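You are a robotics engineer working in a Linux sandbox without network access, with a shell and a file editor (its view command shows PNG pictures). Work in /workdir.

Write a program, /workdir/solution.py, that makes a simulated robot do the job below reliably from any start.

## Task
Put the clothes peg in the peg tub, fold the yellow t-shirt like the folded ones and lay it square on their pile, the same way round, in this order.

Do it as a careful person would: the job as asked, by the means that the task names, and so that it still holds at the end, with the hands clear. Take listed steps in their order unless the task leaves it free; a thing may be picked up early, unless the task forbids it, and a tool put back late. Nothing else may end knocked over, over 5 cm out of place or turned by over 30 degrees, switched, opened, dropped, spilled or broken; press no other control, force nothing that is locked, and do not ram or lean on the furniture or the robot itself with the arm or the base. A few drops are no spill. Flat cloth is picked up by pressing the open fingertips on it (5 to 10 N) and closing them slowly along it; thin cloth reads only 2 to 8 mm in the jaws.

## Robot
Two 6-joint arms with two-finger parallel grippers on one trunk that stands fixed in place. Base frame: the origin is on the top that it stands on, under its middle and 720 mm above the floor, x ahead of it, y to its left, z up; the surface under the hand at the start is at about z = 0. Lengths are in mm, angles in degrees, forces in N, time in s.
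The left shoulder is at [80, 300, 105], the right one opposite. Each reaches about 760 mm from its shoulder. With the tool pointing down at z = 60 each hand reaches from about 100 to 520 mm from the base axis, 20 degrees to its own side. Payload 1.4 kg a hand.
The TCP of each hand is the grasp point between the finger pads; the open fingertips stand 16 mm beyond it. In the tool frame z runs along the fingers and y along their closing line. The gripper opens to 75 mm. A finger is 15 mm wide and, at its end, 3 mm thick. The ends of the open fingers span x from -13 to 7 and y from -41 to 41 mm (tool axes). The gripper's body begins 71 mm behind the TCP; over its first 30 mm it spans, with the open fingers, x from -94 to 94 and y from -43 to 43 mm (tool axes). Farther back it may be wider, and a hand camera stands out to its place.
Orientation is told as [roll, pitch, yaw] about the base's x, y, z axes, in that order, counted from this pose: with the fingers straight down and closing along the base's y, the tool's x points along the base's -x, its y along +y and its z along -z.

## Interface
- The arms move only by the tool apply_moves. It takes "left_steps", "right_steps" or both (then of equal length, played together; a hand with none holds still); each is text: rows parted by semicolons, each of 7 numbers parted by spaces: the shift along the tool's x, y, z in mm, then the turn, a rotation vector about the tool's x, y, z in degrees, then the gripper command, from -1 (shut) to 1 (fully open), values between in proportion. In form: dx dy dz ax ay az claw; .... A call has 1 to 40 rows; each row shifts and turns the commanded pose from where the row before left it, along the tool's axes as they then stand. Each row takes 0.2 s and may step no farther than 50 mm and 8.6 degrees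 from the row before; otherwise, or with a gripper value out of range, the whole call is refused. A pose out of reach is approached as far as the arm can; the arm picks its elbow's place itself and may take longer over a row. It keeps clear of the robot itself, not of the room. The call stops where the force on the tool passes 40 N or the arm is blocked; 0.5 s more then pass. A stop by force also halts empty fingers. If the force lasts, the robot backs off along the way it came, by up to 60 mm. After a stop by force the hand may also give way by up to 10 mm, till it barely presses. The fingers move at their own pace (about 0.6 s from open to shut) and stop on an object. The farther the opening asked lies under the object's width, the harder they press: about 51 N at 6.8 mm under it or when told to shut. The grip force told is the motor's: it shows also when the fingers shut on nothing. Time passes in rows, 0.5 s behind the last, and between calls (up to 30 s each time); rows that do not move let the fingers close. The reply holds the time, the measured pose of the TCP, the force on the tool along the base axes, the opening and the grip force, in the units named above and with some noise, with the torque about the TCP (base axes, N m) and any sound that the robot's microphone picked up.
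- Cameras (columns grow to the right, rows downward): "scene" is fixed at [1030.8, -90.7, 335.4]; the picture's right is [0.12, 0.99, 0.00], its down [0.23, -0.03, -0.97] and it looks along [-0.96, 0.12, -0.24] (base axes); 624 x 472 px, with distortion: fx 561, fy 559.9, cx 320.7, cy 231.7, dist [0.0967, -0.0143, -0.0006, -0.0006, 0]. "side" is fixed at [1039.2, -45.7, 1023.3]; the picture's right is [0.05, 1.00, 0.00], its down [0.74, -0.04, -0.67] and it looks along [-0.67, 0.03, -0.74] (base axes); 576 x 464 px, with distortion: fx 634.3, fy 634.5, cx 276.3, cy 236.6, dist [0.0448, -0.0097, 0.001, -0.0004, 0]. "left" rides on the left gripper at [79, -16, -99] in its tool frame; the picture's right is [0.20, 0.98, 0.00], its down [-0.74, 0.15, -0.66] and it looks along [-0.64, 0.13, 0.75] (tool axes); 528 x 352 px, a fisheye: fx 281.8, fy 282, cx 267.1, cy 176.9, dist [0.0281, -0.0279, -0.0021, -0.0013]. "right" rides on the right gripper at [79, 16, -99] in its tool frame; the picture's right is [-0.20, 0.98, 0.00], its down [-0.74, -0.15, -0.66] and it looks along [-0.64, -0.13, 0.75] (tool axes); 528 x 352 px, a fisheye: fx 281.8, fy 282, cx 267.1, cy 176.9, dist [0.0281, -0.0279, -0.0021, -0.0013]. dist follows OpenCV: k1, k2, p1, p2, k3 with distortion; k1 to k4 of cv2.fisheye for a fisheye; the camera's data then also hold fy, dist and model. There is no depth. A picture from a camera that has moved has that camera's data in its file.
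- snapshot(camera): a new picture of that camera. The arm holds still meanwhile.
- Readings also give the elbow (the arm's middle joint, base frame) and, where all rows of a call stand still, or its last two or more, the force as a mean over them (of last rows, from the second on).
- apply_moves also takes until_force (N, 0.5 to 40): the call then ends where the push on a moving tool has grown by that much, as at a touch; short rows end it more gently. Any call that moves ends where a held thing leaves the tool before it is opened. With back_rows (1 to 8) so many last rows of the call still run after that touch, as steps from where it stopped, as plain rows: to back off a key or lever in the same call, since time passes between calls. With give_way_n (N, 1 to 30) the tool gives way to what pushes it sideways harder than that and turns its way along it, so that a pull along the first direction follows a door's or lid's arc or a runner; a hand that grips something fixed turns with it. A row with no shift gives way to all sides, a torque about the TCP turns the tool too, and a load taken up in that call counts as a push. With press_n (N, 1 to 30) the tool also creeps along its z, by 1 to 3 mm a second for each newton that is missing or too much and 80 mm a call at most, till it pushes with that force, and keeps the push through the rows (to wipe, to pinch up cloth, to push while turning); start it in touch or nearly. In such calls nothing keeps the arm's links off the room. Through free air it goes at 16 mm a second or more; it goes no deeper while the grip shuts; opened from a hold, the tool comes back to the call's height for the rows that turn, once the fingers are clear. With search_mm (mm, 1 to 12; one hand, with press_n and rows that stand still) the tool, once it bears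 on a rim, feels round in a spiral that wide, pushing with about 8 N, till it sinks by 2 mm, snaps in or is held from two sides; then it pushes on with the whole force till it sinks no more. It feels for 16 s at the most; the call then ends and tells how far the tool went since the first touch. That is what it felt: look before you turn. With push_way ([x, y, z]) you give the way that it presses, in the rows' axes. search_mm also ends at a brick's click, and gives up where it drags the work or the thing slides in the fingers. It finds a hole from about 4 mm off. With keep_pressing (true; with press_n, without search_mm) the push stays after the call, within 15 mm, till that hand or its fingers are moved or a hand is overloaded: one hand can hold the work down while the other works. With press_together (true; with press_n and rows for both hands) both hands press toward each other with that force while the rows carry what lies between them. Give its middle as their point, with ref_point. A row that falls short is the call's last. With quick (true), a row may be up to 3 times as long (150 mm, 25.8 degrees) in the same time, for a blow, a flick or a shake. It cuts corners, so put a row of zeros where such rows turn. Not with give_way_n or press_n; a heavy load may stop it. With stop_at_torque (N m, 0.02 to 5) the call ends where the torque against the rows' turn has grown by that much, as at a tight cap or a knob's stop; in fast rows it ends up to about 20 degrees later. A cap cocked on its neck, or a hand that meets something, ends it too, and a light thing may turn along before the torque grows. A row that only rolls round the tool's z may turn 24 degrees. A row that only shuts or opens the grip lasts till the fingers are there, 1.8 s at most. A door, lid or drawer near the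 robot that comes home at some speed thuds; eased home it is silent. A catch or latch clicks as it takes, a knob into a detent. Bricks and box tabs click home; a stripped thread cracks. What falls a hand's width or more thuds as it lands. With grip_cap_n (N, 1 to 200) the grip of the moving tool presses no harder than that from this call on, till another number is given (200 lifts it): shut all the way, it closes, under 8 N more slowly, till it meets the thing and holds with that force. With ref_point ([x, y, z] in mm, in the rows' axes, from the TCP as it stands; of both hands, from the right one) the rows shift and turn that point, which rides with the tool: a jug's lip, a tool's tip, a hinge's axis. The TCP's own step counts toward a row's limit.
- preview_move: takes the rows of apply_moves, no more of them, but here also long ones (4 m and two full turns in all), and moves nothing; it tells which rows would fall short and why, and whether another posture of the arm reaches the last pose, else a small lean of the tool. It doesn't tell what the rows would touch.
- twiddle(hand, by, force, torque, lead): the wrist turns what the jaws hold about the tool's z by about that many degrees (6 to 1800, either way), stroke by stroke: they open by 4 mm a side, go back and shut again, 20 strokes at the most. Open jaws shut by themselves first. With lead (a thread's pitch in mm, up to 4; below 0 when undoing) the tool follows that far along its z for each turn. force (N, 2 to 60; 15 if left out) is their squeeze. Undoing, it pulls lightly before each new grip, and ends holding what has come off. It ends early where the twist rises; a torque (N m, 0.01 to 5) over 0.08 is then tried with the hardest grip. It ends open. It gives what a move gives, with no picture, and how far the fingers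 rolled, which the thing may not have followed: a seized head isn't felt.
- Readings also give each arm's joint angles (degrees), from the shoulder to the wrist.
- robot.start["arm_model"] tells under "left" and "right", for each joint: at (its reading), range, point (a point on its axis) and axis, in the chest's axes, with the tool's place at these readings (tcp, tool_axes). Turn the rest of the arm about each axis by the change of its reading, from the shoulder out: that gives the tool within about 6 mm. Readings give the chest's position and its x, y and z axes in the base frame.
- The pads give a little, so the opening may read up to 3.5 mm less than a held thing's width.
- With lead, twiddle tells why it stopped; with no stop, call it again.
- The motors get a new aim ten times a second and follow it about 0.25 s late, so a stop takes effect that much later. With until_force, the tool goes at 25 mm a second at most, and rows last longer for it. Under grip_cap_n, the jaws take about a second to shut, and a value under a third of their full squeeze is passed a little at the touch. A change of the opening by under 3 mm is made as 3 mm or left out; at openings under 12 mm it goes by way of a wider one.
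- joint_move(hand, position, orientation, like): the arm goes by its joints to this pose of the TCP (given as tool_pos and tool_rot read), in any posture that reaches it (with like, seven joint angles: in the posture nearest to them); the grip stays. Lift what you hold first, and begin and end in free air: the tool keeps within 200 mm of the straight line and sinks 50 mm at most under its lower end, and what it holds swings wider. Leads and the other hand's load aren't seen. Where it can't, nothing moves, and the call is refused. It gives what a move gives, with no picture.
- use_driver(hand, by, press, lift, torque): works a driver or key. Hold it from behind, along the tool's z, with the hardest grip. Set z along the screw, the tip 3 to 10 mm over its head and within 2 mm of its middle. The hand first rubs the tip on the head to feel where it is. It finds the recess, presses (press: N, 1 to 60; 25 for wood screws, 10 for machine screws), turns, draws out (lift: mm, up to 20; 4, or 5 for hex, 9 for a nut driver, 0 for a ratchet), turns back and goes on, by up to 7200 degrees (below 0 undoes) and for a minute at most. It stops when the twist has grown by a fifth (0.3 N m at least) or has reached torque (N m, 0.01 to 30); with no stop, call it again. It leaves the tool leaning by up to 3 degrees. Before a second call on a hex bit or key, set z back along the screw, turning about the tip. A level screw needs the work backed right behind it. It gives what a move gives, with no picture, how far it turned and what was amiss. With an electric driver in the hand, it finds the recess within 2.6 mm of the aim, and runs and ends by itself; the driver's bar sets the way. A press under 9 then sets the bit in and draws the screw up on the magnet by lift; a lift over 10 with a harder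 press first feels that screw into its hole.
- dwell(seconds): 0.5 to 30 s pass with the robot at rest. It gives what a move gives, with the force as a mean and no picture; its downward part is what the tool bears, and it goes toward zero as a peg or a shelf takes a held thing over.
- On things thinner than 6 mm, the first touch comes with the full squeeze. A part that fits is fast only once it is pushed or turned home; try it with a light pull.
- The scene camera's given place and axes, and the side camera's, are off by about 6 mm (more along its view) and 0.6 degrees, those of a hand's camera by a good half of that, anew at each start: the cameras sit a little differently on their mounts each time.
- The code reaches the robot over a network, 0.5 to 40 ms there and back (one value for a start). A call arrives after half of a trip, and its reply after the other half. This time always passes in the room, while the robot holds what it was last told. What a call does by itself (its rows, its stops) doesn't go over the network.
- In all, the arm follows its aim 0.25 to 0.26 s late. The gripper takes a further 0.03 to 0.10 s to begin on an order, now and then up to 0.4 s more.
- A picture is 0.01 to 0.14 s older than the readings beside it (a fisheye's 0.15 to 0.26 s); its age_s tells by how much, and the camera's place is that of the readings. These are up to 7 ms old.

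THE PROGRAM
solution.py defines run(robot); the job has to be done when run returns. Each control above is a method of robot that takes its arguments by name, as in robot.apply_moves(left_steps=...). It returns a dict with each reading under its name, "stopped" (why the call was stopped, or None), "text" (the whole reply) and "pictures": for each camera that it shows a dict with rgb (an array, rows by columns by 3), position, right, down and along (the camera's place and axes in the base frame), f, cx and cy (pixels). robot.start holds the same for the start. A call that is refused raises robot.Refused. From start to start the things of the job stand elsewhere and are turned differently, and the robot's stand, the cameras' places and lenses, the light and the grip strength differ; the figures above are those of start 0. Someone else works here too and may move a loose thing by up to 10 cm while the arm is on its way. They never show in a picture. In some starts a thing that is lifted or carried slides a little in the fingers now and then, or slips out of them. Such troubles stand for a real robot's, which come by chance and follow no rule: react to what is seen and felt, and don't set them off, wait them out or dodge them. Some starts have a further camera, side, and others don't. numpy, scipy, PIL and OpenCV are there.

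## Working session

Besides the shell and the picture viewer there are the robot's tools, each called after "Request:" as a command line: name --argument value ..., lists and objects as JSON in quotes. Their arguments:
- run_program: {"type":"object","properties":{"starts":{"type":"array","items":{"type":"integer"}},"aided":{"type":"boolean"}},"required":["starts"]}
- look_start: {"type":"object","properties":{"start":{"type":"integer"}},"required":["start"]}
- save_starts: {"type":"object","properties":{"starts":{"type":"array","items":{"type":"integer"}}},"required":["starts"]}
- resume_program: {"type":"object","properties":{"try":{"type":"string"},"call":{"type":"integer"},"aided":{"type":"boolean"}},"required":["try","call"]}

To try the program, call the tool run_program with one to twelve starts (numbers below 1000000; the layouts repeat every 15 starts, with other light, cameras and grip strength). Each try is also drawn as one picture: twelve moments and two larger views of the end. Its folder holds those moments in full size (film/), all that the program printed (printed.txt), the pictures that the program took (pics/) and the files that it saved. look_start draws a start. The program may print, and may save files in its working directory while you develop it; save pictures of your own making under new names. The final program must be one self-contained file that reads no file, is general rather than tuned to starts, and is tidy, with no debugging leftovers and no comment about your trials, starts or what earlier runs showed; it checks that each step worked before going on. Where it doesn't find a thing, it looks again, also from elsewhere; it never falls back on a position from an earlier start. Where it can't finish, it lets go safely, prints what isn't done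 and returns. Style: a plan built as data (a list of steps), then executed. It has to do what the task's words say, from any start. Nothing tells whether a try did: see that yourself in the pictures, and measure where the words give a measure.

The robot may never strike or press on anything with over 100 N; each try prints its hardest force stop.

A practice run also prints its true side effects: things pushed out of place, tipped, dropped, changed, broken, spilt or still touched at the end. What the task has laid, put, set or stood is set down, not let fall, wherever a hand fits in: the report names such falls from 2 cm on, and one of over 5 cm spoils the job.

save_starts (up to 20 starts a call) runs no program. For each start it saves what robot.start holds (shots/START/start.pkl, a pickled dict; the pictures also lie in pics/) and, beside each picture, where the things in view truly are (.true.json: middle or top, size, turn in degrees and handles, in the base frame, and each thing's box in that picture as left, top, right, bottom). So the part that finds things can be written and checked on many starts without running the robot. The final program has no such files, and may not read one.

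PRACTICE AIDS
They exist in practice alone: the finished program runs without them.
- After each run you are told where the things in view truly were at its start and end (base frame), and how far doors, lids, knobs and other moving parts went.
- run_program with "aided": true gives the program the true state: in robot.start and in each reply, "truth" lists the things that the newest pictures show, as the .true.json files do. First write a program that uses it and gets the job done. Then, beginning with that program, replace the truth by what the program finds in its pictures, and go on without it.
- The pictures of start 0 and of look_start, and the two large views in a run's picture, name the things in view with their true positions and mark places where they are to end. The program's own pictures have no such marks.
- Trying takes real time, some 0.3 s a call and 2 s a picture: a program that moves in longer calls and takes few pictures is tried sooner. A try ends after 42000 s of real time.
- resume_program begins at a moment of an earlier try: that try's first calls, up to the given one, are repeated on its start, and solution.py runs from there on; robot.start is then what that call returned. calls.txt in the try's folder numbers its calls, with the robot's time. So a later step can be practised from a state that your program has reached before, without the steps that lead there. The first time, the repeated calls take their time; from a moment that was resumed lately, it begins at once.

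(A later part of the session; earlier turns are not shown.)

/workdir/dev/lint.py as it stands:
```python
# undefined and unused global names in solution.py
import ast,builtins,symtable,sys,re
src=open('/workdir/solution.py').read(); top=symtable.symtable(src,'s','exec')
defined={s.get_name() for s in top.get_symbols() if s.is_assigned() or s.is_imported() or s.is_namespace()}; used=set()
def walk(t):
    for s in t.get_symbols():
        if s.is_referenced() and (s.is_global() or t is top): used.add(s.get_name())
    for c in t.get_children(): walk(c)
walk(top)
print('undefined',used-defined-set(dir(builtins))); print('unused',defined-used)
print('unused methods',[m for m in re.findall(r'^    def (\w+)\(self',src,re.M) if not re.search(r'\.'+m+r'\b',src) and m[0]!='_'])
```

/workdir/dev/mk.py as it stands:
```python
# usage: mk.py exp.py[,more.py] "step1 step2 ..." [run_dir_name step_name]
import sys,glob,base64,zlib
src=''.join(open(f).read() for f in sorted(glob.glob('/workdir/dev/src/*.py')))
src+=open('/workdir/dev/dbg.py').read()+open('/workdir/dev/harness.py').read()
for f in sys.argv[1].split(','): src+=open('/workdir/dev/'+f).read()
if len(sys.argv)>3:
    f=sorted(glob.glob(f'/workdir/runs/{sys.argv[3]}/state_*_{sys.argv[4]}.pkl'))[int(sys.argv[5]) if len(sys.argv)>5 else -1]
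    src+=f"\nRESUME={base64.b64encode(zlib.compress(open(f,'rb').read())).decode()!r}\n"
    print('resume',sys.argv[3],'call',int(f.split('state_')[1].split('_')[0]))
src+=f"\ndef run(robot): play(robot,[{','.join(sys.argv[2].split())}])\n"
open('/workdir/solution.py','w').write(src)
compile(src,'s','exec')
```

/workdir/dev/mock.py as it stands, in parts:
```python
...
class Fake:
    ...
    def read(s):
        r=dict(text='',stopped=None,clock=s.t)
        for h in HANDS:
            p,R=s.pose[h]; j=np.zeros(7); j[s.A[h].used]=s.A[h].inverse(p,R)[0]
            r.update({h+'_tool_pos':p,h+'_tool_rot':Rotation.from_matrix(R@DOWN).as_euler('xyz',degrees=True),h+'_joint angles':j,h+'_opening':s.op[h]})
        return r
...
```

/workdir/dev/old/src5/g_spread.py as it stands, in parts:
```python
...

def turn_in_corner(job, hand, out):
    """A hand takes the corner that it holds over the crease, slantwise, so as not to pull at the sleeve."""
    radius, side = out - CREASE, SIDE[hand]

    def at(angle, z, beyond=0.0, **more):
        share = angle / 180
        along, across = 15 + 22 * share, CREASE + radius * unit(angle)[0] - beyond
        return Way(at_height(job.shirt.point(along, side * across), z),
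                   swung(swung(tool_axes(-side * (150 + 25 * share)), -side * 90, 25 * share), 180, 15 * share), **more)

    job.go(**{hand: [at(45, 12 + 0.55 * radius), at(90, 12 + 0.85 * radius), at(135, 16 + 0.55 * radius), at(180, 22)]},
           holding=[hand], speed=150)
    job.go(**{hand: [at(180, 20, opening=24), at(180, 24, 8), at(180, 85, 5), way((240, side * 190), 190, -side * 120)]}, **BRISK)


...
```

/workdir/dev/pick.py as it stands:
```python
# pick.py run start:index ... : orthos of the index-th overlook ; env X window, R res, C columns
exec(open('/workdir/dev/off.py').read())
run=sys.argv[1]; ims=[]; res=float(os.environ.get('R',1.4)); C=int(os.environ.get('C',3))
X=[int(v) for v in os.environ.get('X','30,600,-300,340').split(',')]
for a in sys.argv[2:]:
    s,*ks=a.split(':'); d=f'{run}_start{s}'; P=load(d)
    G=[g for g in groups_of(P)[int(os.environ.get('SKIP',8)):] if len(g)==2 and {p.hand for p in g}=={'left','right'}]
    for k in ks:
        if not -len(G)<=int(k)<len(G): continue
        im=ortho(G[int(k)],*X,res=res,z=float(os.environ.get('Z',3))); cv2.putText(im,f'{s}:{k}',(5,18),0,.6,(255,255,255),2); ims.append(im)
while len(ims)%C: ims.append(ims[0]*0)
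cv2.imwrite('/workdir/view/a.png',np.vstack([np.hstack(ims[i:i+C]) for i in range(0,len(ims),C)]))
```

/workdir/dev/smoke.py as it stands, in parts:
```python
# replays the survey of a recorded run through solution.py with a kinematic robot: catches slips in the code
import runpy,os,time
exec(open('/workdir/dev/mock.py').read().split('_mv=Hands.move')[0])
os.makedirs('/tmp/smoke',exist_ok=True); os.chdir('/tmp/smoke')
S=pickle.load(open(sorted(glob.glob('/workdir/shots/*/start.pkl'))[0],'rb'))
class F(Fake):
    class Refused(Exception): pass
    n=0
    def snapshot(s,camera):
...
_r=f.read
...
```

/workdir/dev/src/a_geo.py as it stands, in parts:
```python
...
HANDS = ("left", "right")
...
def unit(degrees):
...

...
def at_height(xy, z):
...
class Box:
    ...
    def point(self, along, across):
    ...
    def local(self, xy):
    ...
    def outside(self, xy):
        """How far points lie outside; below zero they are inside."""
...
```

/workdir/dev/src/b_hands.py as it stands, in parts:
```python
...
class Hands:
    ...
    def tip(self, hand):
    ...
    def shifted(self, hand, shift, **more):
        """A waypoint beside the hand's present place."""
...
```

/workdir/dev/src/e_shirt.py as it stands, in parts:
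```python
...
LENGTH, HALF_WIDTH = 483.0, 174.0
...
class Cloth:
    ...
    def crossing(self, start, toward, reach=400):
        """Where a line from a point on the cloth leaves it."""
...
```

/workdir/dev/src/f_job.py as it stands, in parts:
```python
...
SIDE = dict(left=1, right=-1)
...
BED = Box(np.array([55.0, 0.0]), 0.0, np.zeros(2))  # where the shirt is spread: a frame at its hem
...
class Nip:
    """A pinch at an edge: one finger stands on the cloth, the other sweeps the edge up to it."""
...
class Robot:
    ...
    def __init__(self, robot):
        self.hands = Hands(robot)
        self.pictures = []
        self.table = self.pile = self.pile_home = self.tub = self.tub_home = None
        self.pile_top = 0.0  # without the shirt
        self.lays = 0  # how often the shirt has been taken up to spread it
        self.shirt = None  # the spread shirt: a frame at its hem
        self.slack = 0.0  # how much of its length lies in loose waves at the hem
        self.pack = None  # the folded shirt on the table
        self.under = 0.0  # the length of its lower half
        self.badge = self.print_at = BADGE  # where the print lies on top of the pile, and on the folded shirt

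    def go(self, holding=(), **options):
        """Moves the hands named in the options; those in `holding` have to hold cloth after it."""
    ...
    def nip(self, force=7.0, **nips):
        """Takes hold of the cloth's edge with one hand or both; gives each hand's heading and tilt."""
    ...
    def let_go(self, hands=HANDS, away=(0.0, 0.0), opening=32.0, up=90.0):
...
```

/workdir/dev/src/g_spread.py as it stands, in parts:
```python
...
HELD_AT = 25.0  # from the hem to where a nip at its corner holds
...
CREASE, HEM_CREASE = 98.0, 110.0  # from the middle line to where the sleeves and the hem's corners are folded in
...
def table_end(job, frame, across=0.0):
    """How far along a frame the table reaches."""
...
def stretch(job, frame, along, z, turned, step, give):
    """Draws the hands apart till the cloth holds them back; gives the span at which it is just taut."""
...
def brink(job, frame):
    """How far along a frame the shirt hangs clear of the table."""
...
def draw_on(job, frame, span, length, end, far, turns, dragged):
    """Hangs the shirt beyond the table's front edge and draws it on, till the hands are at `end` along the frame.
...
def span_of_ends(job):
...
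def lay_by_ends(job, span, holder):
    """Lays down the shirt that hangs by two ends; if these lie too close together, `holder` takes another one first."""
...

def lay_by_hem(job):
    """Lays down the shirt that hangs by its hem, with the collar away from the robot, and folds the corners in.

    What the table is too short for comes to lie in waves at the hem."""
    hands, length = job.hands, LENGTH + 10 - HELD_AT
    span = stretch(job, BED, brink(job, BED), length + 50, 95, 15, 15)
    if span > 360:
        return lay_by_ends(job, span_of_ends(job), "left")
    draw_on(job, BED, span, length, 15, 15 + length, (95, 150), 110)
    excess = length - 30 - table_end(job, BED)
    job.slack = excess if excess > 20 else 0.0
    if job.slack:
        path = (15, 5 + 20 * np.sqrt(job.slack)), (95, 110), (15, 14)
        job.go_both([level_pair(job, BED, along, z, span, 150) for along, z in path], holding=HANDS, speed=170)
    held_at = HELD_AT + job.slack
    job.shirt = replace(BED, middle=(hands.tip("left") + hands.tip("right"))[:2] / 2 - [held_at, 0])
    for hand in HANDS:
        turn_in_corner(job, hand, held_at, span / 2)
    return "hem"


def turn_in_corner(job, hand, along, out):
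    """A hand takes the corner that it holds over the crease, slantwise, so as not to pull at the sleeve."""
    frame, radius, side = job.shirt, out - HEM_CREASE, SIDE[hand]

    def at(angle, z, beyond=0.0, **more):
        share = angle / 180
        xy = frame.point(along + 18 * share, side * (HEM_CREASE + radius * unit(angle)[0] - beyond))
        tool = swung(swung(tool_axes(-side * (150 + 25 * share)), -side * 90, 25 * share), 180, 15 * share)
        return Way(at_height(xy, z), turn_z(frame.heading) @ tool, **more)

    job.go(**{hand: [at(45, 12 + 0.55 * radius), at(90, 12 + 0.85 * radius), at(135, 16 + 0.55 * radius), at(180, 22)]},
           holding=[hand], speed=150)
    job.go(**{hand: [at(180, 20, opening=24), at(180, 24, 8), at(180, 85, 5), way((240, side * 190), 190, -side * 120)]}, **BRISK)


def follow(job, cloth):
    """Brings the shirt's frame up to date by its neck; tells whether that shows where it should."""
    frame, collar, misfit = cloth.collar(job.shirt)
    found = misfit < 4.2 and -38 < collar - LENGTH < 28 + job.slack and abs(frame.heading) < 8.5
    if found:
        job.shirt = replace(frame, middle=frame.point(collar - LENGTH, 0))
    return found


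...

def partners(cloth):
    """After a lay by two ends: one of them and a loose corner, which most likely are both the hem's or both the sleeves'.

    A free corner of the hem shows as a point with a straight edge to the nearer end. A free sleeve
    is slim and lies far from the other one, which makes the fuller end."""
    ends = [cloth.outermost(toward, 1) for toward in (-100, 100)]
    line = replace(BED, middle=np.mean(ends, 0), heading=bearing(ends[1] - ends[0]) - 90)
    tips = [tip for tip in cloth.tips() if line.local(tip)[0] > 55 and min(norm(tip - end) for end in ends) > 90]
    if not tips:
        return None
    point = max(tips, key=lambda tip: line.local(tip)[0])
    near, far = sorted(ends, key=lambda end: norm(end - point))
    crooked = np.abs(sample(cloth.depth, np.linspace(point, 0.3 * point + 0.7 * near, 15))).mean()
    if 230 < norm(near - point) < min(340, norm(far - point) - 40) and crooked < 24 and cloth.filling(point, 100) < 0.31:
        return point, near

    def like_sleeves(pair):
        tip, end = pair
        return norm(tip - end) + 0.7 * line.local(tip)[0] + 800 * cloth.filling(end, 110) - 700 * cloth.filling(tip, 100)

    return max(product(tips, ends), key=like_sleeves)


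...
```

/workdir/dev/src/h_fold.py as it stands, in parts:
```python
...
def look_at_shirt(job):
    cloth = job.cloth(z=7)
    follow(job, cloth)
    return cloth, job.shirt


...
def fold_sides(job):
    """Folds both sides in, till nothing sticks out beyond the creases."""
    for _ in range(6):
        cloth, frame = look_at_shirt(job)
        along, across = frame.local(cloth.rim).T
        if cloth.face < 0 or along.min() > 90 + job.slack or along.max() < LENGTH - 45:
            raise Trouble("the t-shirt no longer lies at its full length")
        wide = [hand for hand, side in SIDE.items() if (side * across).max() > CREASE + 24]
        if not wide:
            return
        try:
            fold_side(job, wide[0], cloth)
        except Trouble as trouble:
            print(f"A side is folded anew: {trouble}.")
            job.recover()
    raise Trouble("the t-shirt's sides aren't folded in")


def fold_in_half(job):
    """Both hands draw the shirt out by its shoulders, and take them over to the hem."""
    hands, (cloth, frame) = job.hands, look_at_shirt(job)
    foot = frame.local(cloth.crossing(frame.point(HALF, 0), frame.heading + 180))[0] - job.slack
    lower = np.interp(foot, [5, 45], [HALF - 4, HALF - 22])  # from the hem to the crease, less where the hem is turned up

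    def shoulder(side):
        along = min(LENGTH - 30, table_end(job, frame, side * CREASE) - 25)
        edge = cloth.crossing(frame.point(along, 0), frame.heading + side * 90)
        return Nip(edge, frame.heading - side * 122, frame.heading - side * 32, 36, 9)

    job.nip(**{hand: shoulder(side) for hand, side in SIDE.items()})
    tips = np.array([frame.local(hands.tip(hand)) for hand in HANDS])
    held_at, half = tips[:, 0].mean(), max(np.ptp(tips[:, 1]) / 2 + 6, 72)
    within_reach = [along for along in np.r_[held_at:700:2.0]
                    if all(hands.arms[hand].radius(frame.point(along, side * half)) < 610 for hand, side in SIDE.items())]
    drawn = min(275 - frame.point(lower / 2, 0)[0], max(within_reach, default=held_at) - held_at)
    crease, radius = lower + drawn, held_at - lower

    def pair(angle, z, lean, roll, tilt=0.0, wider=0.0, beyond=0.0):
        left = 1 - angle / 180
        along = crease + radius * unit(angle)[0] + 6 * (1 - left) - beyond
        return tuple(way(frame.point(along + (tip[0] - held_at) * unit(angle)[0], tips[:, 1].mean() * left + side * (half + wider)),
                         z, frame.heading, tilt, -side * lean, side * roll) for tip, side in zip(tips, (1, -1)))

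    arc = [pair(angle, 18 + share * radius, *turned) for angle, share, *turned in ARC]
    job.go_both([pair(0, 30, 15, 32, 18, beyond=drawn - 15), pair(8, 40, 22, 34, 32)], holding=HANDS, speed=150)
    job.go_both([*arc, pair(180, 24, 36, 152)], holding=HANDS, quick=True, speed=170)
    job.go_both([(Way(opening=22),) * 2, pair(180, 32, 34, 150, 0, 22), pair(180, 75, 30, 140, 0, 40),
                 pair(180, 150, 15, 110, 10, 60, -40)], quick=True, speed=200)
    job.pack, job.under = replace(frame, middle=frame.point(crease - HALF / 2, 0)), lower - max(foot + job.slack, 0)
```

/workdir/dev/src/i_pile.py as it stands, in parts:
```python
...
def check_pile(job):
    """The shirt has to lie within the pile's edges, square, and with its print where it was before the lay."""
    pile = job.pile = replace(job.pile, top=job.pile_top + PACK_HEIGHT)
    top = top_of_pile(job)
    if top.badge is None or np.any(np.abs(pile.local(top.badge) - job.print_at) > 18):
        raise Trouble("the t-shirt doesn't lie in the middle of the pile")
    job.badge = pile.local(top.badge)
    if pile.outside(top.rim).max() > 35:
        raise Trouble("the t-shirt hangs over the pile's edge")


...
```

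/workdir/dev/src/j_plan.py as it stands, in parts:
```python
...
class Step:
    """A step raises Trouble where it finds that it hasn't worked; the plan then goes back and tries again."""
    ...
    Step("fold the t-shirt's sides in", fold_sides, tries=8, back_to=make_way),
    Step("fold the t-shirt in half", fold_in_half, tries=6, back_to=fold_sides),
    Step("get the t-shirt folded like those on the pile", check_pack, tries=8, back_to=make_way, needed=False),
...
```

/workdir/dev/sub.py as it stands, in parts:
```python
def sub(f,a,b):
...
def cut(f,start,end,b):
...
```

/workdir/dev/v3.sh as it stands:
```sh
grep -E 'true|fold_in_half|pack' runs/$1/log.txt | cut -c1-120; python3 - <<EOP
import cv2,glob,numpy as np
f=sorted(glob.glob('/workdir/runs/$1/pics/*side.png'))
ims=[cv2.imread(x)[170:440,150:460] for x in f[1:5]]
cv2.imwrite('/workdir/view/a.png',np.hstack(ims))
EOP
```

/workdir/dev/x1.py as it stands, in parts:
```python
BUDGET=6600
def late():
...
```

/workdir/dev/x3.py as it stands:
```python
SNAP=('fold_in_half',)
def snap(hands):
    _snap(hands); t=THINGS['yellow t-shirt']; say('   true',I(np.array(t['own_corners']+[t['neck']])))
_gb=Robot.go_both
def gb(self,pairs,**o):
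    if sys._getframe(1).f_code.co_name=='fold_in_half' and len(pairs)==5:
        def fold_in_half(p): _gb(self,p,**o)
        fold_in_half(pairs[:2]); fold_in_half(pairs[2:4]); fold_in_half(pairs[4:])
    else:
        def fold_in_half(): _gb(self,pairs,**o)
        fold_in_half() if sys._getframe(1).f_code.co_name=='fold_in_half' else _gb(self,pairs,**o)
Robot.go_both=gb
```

View /workdir/view/a.png

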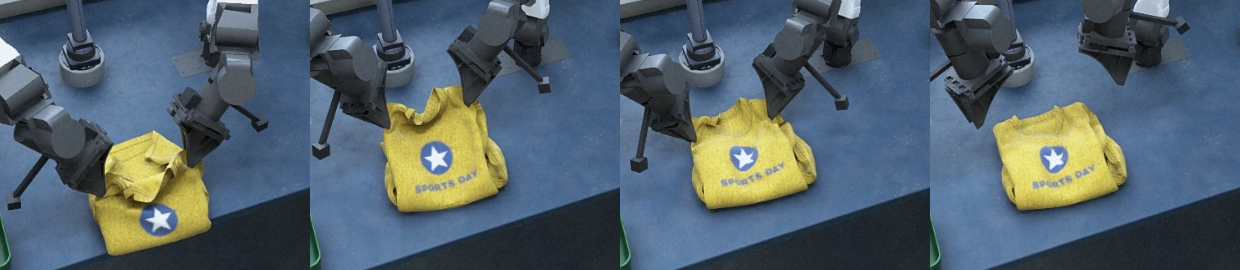

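```bash
cd /workdir; cat > /tmp/e2.py <<'EOF'
exec(open('/workdir/dev/sub.py').read())
cut('g_spread.py','def lay_by_hem','def turn_in_corner','''def lay_by_hem(job):
    """Lays down the shirt that hangs by its hem, with the collar away from the robot, and folds the corners in."""
    hands, length = job.hands, LENGTH + 10 - HELD_AT
    span = stretch(job, BED, brink(job, BED), length + 50, 95, 15, 15)
    if span > 360:
        return lay_by_ends(job, span_of_ends(job), "left")
    draw_on(job, BED, span, length, 15, 15 + length, (95, 150), 110)
    job.shirt, job.slack = replace(BED, middle=(hands.tip("left") + hands.tip("right"))[:2] / 2 - [HELD_AT, 0]), 0.0
    for hand in HANDS:
        turn_in_corner(job, hand, span / 2)
    return "hem"


''')
sub('g_spread.py','def turn_in_corner(job, hand, along, out):','def turn_in_corner(job, hand, out):')
sub('g_spread.py','frame.point(along + 18 * share,','frame.point(HELD_AT + 18 * share,')
cut('g_spread.py','def follow','def partners','''def collar_hangs(job):
    """Whether the table is so short that the collar hangs out of sight over its front edge."""
    return table_end(job, job.shirt) < LENGTH - 65


def follow(job, cloth):
    """Brings the shirt's frame up to date by its neck; tells whether that shows where it should."""
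    frame, collar, misfit = cloth.collar(job.shirt)
    found = misfit < 5 and -38 < collar - LENGTH < 28 + job.slack / 2 and abs(frame.heading) < 8.5
    if found:
        job.shirt = replace(frame, middle=frame.point(collar - LENGTH, 0))
    return found


def lies_spread(job, cloth):
    """Whether the shirt lies with its back up, at its full length and width, and with both shoulders out."""
    if cloth.face < 0 or not (collar_hangs(job) or follow(job, cloth)):
        return False
    frame = job.shirt
    return all(side * frame.local(cloth.crossing(frame.point(along, 0), frame.heading + side * 90))[1] > 135
               for along in (min(LENGTH - 70, table_end(job, frame) - 15), LENGTH - 140, LENGTH - 210) for side in (1, -1))


''')
sub('h_fold.py','''    follow(job, cloth)
    return cloth, job.shirt''','''    if not collar_hangs(job):
        follow(job, cloth)
    return cloth, job.shirt''')
sub('h_fold.py','along.max() < LENGTH - 45:','along.max() < min(LENGTH - 45, table_end(job, frame) - 10):')
sub('h_fold.py','''def fold_in_half(job):''','''def take_shoulders(job, cloth):
    """Both hands nip the creases, as near to the collar as the table reaches."""
    frame = job.shirt

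    def shoulder(side):
        along = min(LENGTH - 30, table_end(job, frame, side * CREASE) - 25)
        edge = cloth.crossing(frame.point(along, 0), frame.heading + side * 90)
        return Nip(edge, frame.heading - side * 122, frame.heading - side * 32, 36, 9)

    job.nip(**{hand: shoulder(side) for hand, side in SIDE.items()})


def draw_collar_in(job):
    """Draws a collar that hangs over the table's edge on to the table; the shirt lies in a loose wave behind it."""
    if collar_hangs(job):
        cloth, frame = look_at_shirt(job)
        take_shoulders(job, cloth)
        by = LENGTH - 15 - table_end(job, frame)
        job.go(**{hand: [job.hands.shifted(hand, at_height(-share * by * unit(frame.heading), up))
                         for share, up in ((0.1, 30), (0.8, 36), (1, 14))] for hand in HANDS}, holding=HANDS, speed=130)
        job.shirt, job.slack = replace(frame, middle=frame.point(-by, 0)), job.slack + by
        job.let_go(away=(0, 20), opening=30)


def fold_in_half(job):''')
cut('h_fold.py','''
    def shoulder(side):
        along = min(LENGTH - 30, table_end(job, frame, side * CREASE) - 25)
        edge = cloth.crossing(frame.point(along, 0), frame.heading + side * 90)
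        return Nip(edge, frame.heading - side * 122, frame.heading - side * 32, 36, 9)

    job.nip(**{hand: shoulder(side) for hand, side in SIDE.items()})
    tips =''','''    tips = np.array([frame.local(hands.tip(hand)) for hand in HANDS])
    held_at''','''    take_shoulders(job, cloth)
''')
sub('h_fold.py','lower - max(foot + job.slack, 0)','lower - max(foot, 0)')
sub('j_plan.py','''    Step("fold the t-shirt in half",''','''    Step("draw the collar on to the table", draw_collar_in, tries=6, back_to=fold_sides),
    Step("fold the t-shirt in half",''')
sub('f_job.py','how much of its length lies in loose waves at the hem','how much of its length lies in a loose wave')
EOF
python3 /tmp/e2.py; sed -n '/^def take_shoulders/,/^    within_reach/p' dev/src/h_fold.py | tail -14; python3 dev/mk.py x2.py,x1.py,x3.py "spread_shirt fold_sides draw_collar_in fold_in_half peek" 070_start190 lay 1; python3 dev/lint.py
```

```text
                         for share, up in ((0.1, 30), (0.8, 36), (1, 14))] for hand in HANDS}, holding=HANDS, speed=130)
        job.shirt, job.slack = replace(frame, middle=frame.point(-by, 0)), job.slack + by
        job.let_go(away=(0, 20), opening=30)


def fold_in_half(job):
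    """Both hands draw the shirt out by its shoulders, and take them over to the hem."""
    hands, (cloth, frame) = job.hands, look_at_shirt(job)
    foot = frame.local(cloth.crossing(frame.point(HALF, 0), frame.heading + 180))[0] - job.slack
    lower = np.interp(foot, [5, 45], [HALF - 4, HALF - 22])  # from the hem to the crease, less where the hem is turned up
    take_shoulders(job, cloth)
    tips = np.array([frame.local(hands.tip(hand)) for hand in HANDS])
    held_at, half = tips[:, 0].mean(), max(np.ptp(tips[:, 1]) / 2 + 6, 72)
    within_reach = [along for along in np.r_[held_at:700:2.0]
resume 070_start190 call 92
undefined set()
unused {'whole', 'run', 'checked', 'fix', 'CL', 'cKDTree'}
unused methods ['on_level']
```

Request:
resume_program --try "070_start190" --call 92 --aided true

```text
start 190: the program ran to its end; ended at 210 s after 82 calls; force stops 0; side effects: none; picture: runs/074_start190/film.png
truly, at the start (base frame, mm): clothes peg middle [374.0, -14.0, 9.0], turned 114.0 degrees; tub top [228.0, -201.0, 4.0], turned 34.0 degrees; yellow t-shirt middle [216.0, 217.0, 26.0], its own corners (two of the hem, then the upper outer ends) [[264.0, 251.0, 6.0], [249.0, 200.0, 2.0], [199.0, 247.0, 1.0], [250.0, 75.0, 7.0]], the middle of its top edge [185.0, 170.0, 2.0], 20% lying open; peg tub middle [228.0, -201.0, 25.0], turned 34.0 degrees; chute plate middle [375.0, -535.0, 35.0], turned 90.0 degrees; coin plate middle [315.0, -535.0, 38.0], turned 90.0 degrees; parts block middle [283.0, -535.0, 24.0], turned 90.0 degrees; price sign middle [263.0, -535.0, 48.0], turned 90.0 degrees; centre rod middle [210.0, -535.0, 70.0], turned 90.0 degrees; dosing wheel middle [113.0, -535.0, 21.0], turned 90.0 degrees; coin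 box middle [292.0, -661.0, 51.0], turned 105.0 degrees; folded yellow t-shirt middle [173.0, 626.0, 31.0], turned 88.0 degrees; folded yellow t-shirt middle [177.0, 630.0, 52.0], turned 87.0 degrees; folded yellow t-shirt middle [179.0, 634.0, 10.0], turned 86.0 degrees
truly, at the end (base frame, mm): clothes peg middle [370.0, -302.0, 13.0], turned -1.0 degrees; tub top [372.0, -307.0, 4.0], turned 0.0 degrees; yellow t-shirt middle [291.0, 5.0, 16.0], its own corners (two of the hem, then the upper outer ends) [[192.0, -41.0, 15.0], [218.0, 43.0, 12.0], [353.0, 48.0, 19.0], [267.0, 5.0, 6.0]], the middle of its top edge [157.0, 8.0, 6.0], 29% lying open; centre rod middle [210.0, -535.0, 70.0], turned 90.0 degrees; price sign middle [263.0, -535.0, 48.0], turned 90.0 degrees; coin plate middle [315.0, -535.0, 38.0], turned 90.0 degrees; chute plate middle [375.0, -535.0, 35.0], turned 90.0 degrees; parts block middle [283.0, -535.0, 24.0], turned 90.0 degrees; peg tub middle [372.0, -307.0, 25.0], turned 0.0 degrees; coin box middle [292.0, -661.0, 51.0], turned 105.0 degrees; dosing wheel middle [113.0, -535.0, 21.0], turned 90.0 degrees; domed lid middle [148.0, -665.0, 24.0], turned 90.0 degrees
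```

```bash
cd /workdir; grep -v '^\[' runs/074_start190/log.txt | cut -c1-220; SKIP=0 R=1.7 C=4 X=20,500,-260,270 python3 dev/pick.py 074 190:1:-3:-2:-1; cp view/a.png view/b.png; sh dev/v3.sh 074_start190 >/dev/null; python3 - <<'EOF'
import cv2,numpy as np
a=cv2.imread('/workdir/view/b.png'); b=cv2.imread('/workdir/view/a.png'); w=max(a.shape[1],b.shape[1])
cv2.imwrite('/workdir/view/a.png',np.vstack([np.pad(x,((0,0),(0,w-x.shape[1]),(0,0))) for x in (a,b)]))
EOF
```

```text
== spread_shirt
fit None face 1 hem ('[381,83]', -170, 339)
span 322
== fold_sides
== draw_collar_in
== fold_in_half
neck 0.2deg 480 sd5.4 0 w [-107,117] foot 56
   true [[199,-40,17],[219,41,14],[540,23,0],[536,3,-9],[625,14,55]]
   true [[199,-40,17],[219,41,14],[413,28,20],[371,3,14],[395,7,88]]
   true [[192,-44,16],[212,47,19],[356,48,19],[269,5,10],[179,7,87]]
   true [[192,-43,16],[212,48,13],[351,48,20],[267,5,6],[169,7,56]]
   true [[192,-41,15],[218,43,12],[353,48,19],[267,5,6],[157,8,6]]
== peek
pack [278,1] 1 [228,219] out [-19,11] badge [20,0] under 233 own [[-87,-40],[-59,43],[76,45],[-11,4]] top 52.0
```

View /workdir/view/a.png

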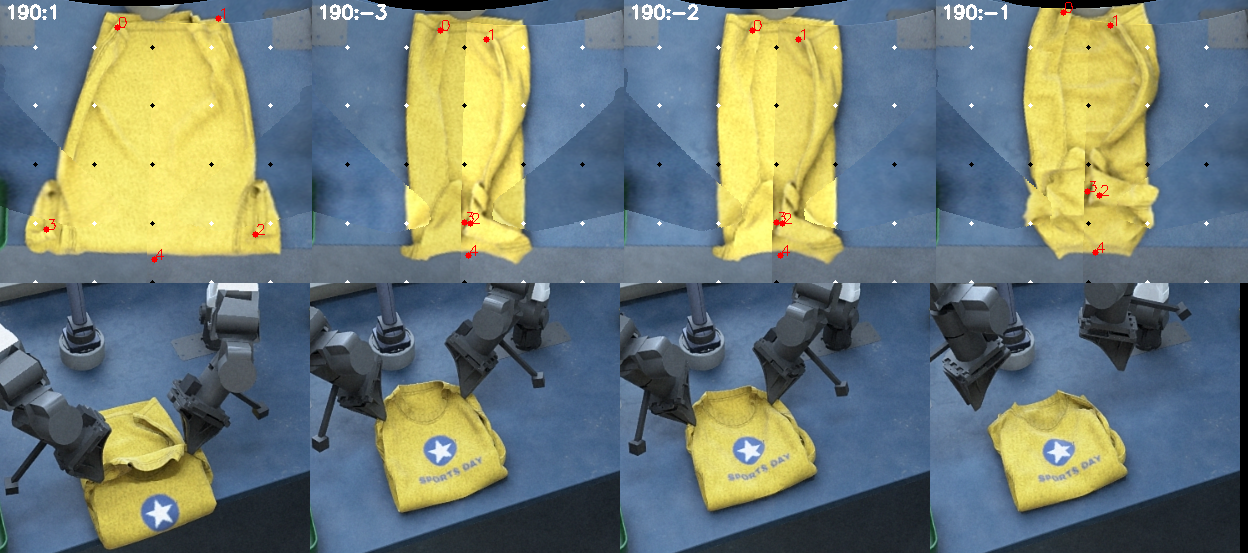

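```bash
cd /workdir; python3 - <<'EOF'
exec(open('/workdir/dev/sub.py').read())
sub('i_pile.py','pile.outside(top.rim).max() > 35','pile.outside(top.rim).max() > 27')
EOF
sed -i 's/^BUDGET=6600/BUDGET=8000/' dev/x1.py; python3 dev/mk.py x2.py,x1.py whole; python3 dev/smoke.py 2>&1 | tail -2; python3 dev/lint.py
```

```text
undefined set()
unused {'cKDTree', 'peek', 'fix', '_snap', 'checked', 'run', 'CL'}
unused methods ['on_level']
```

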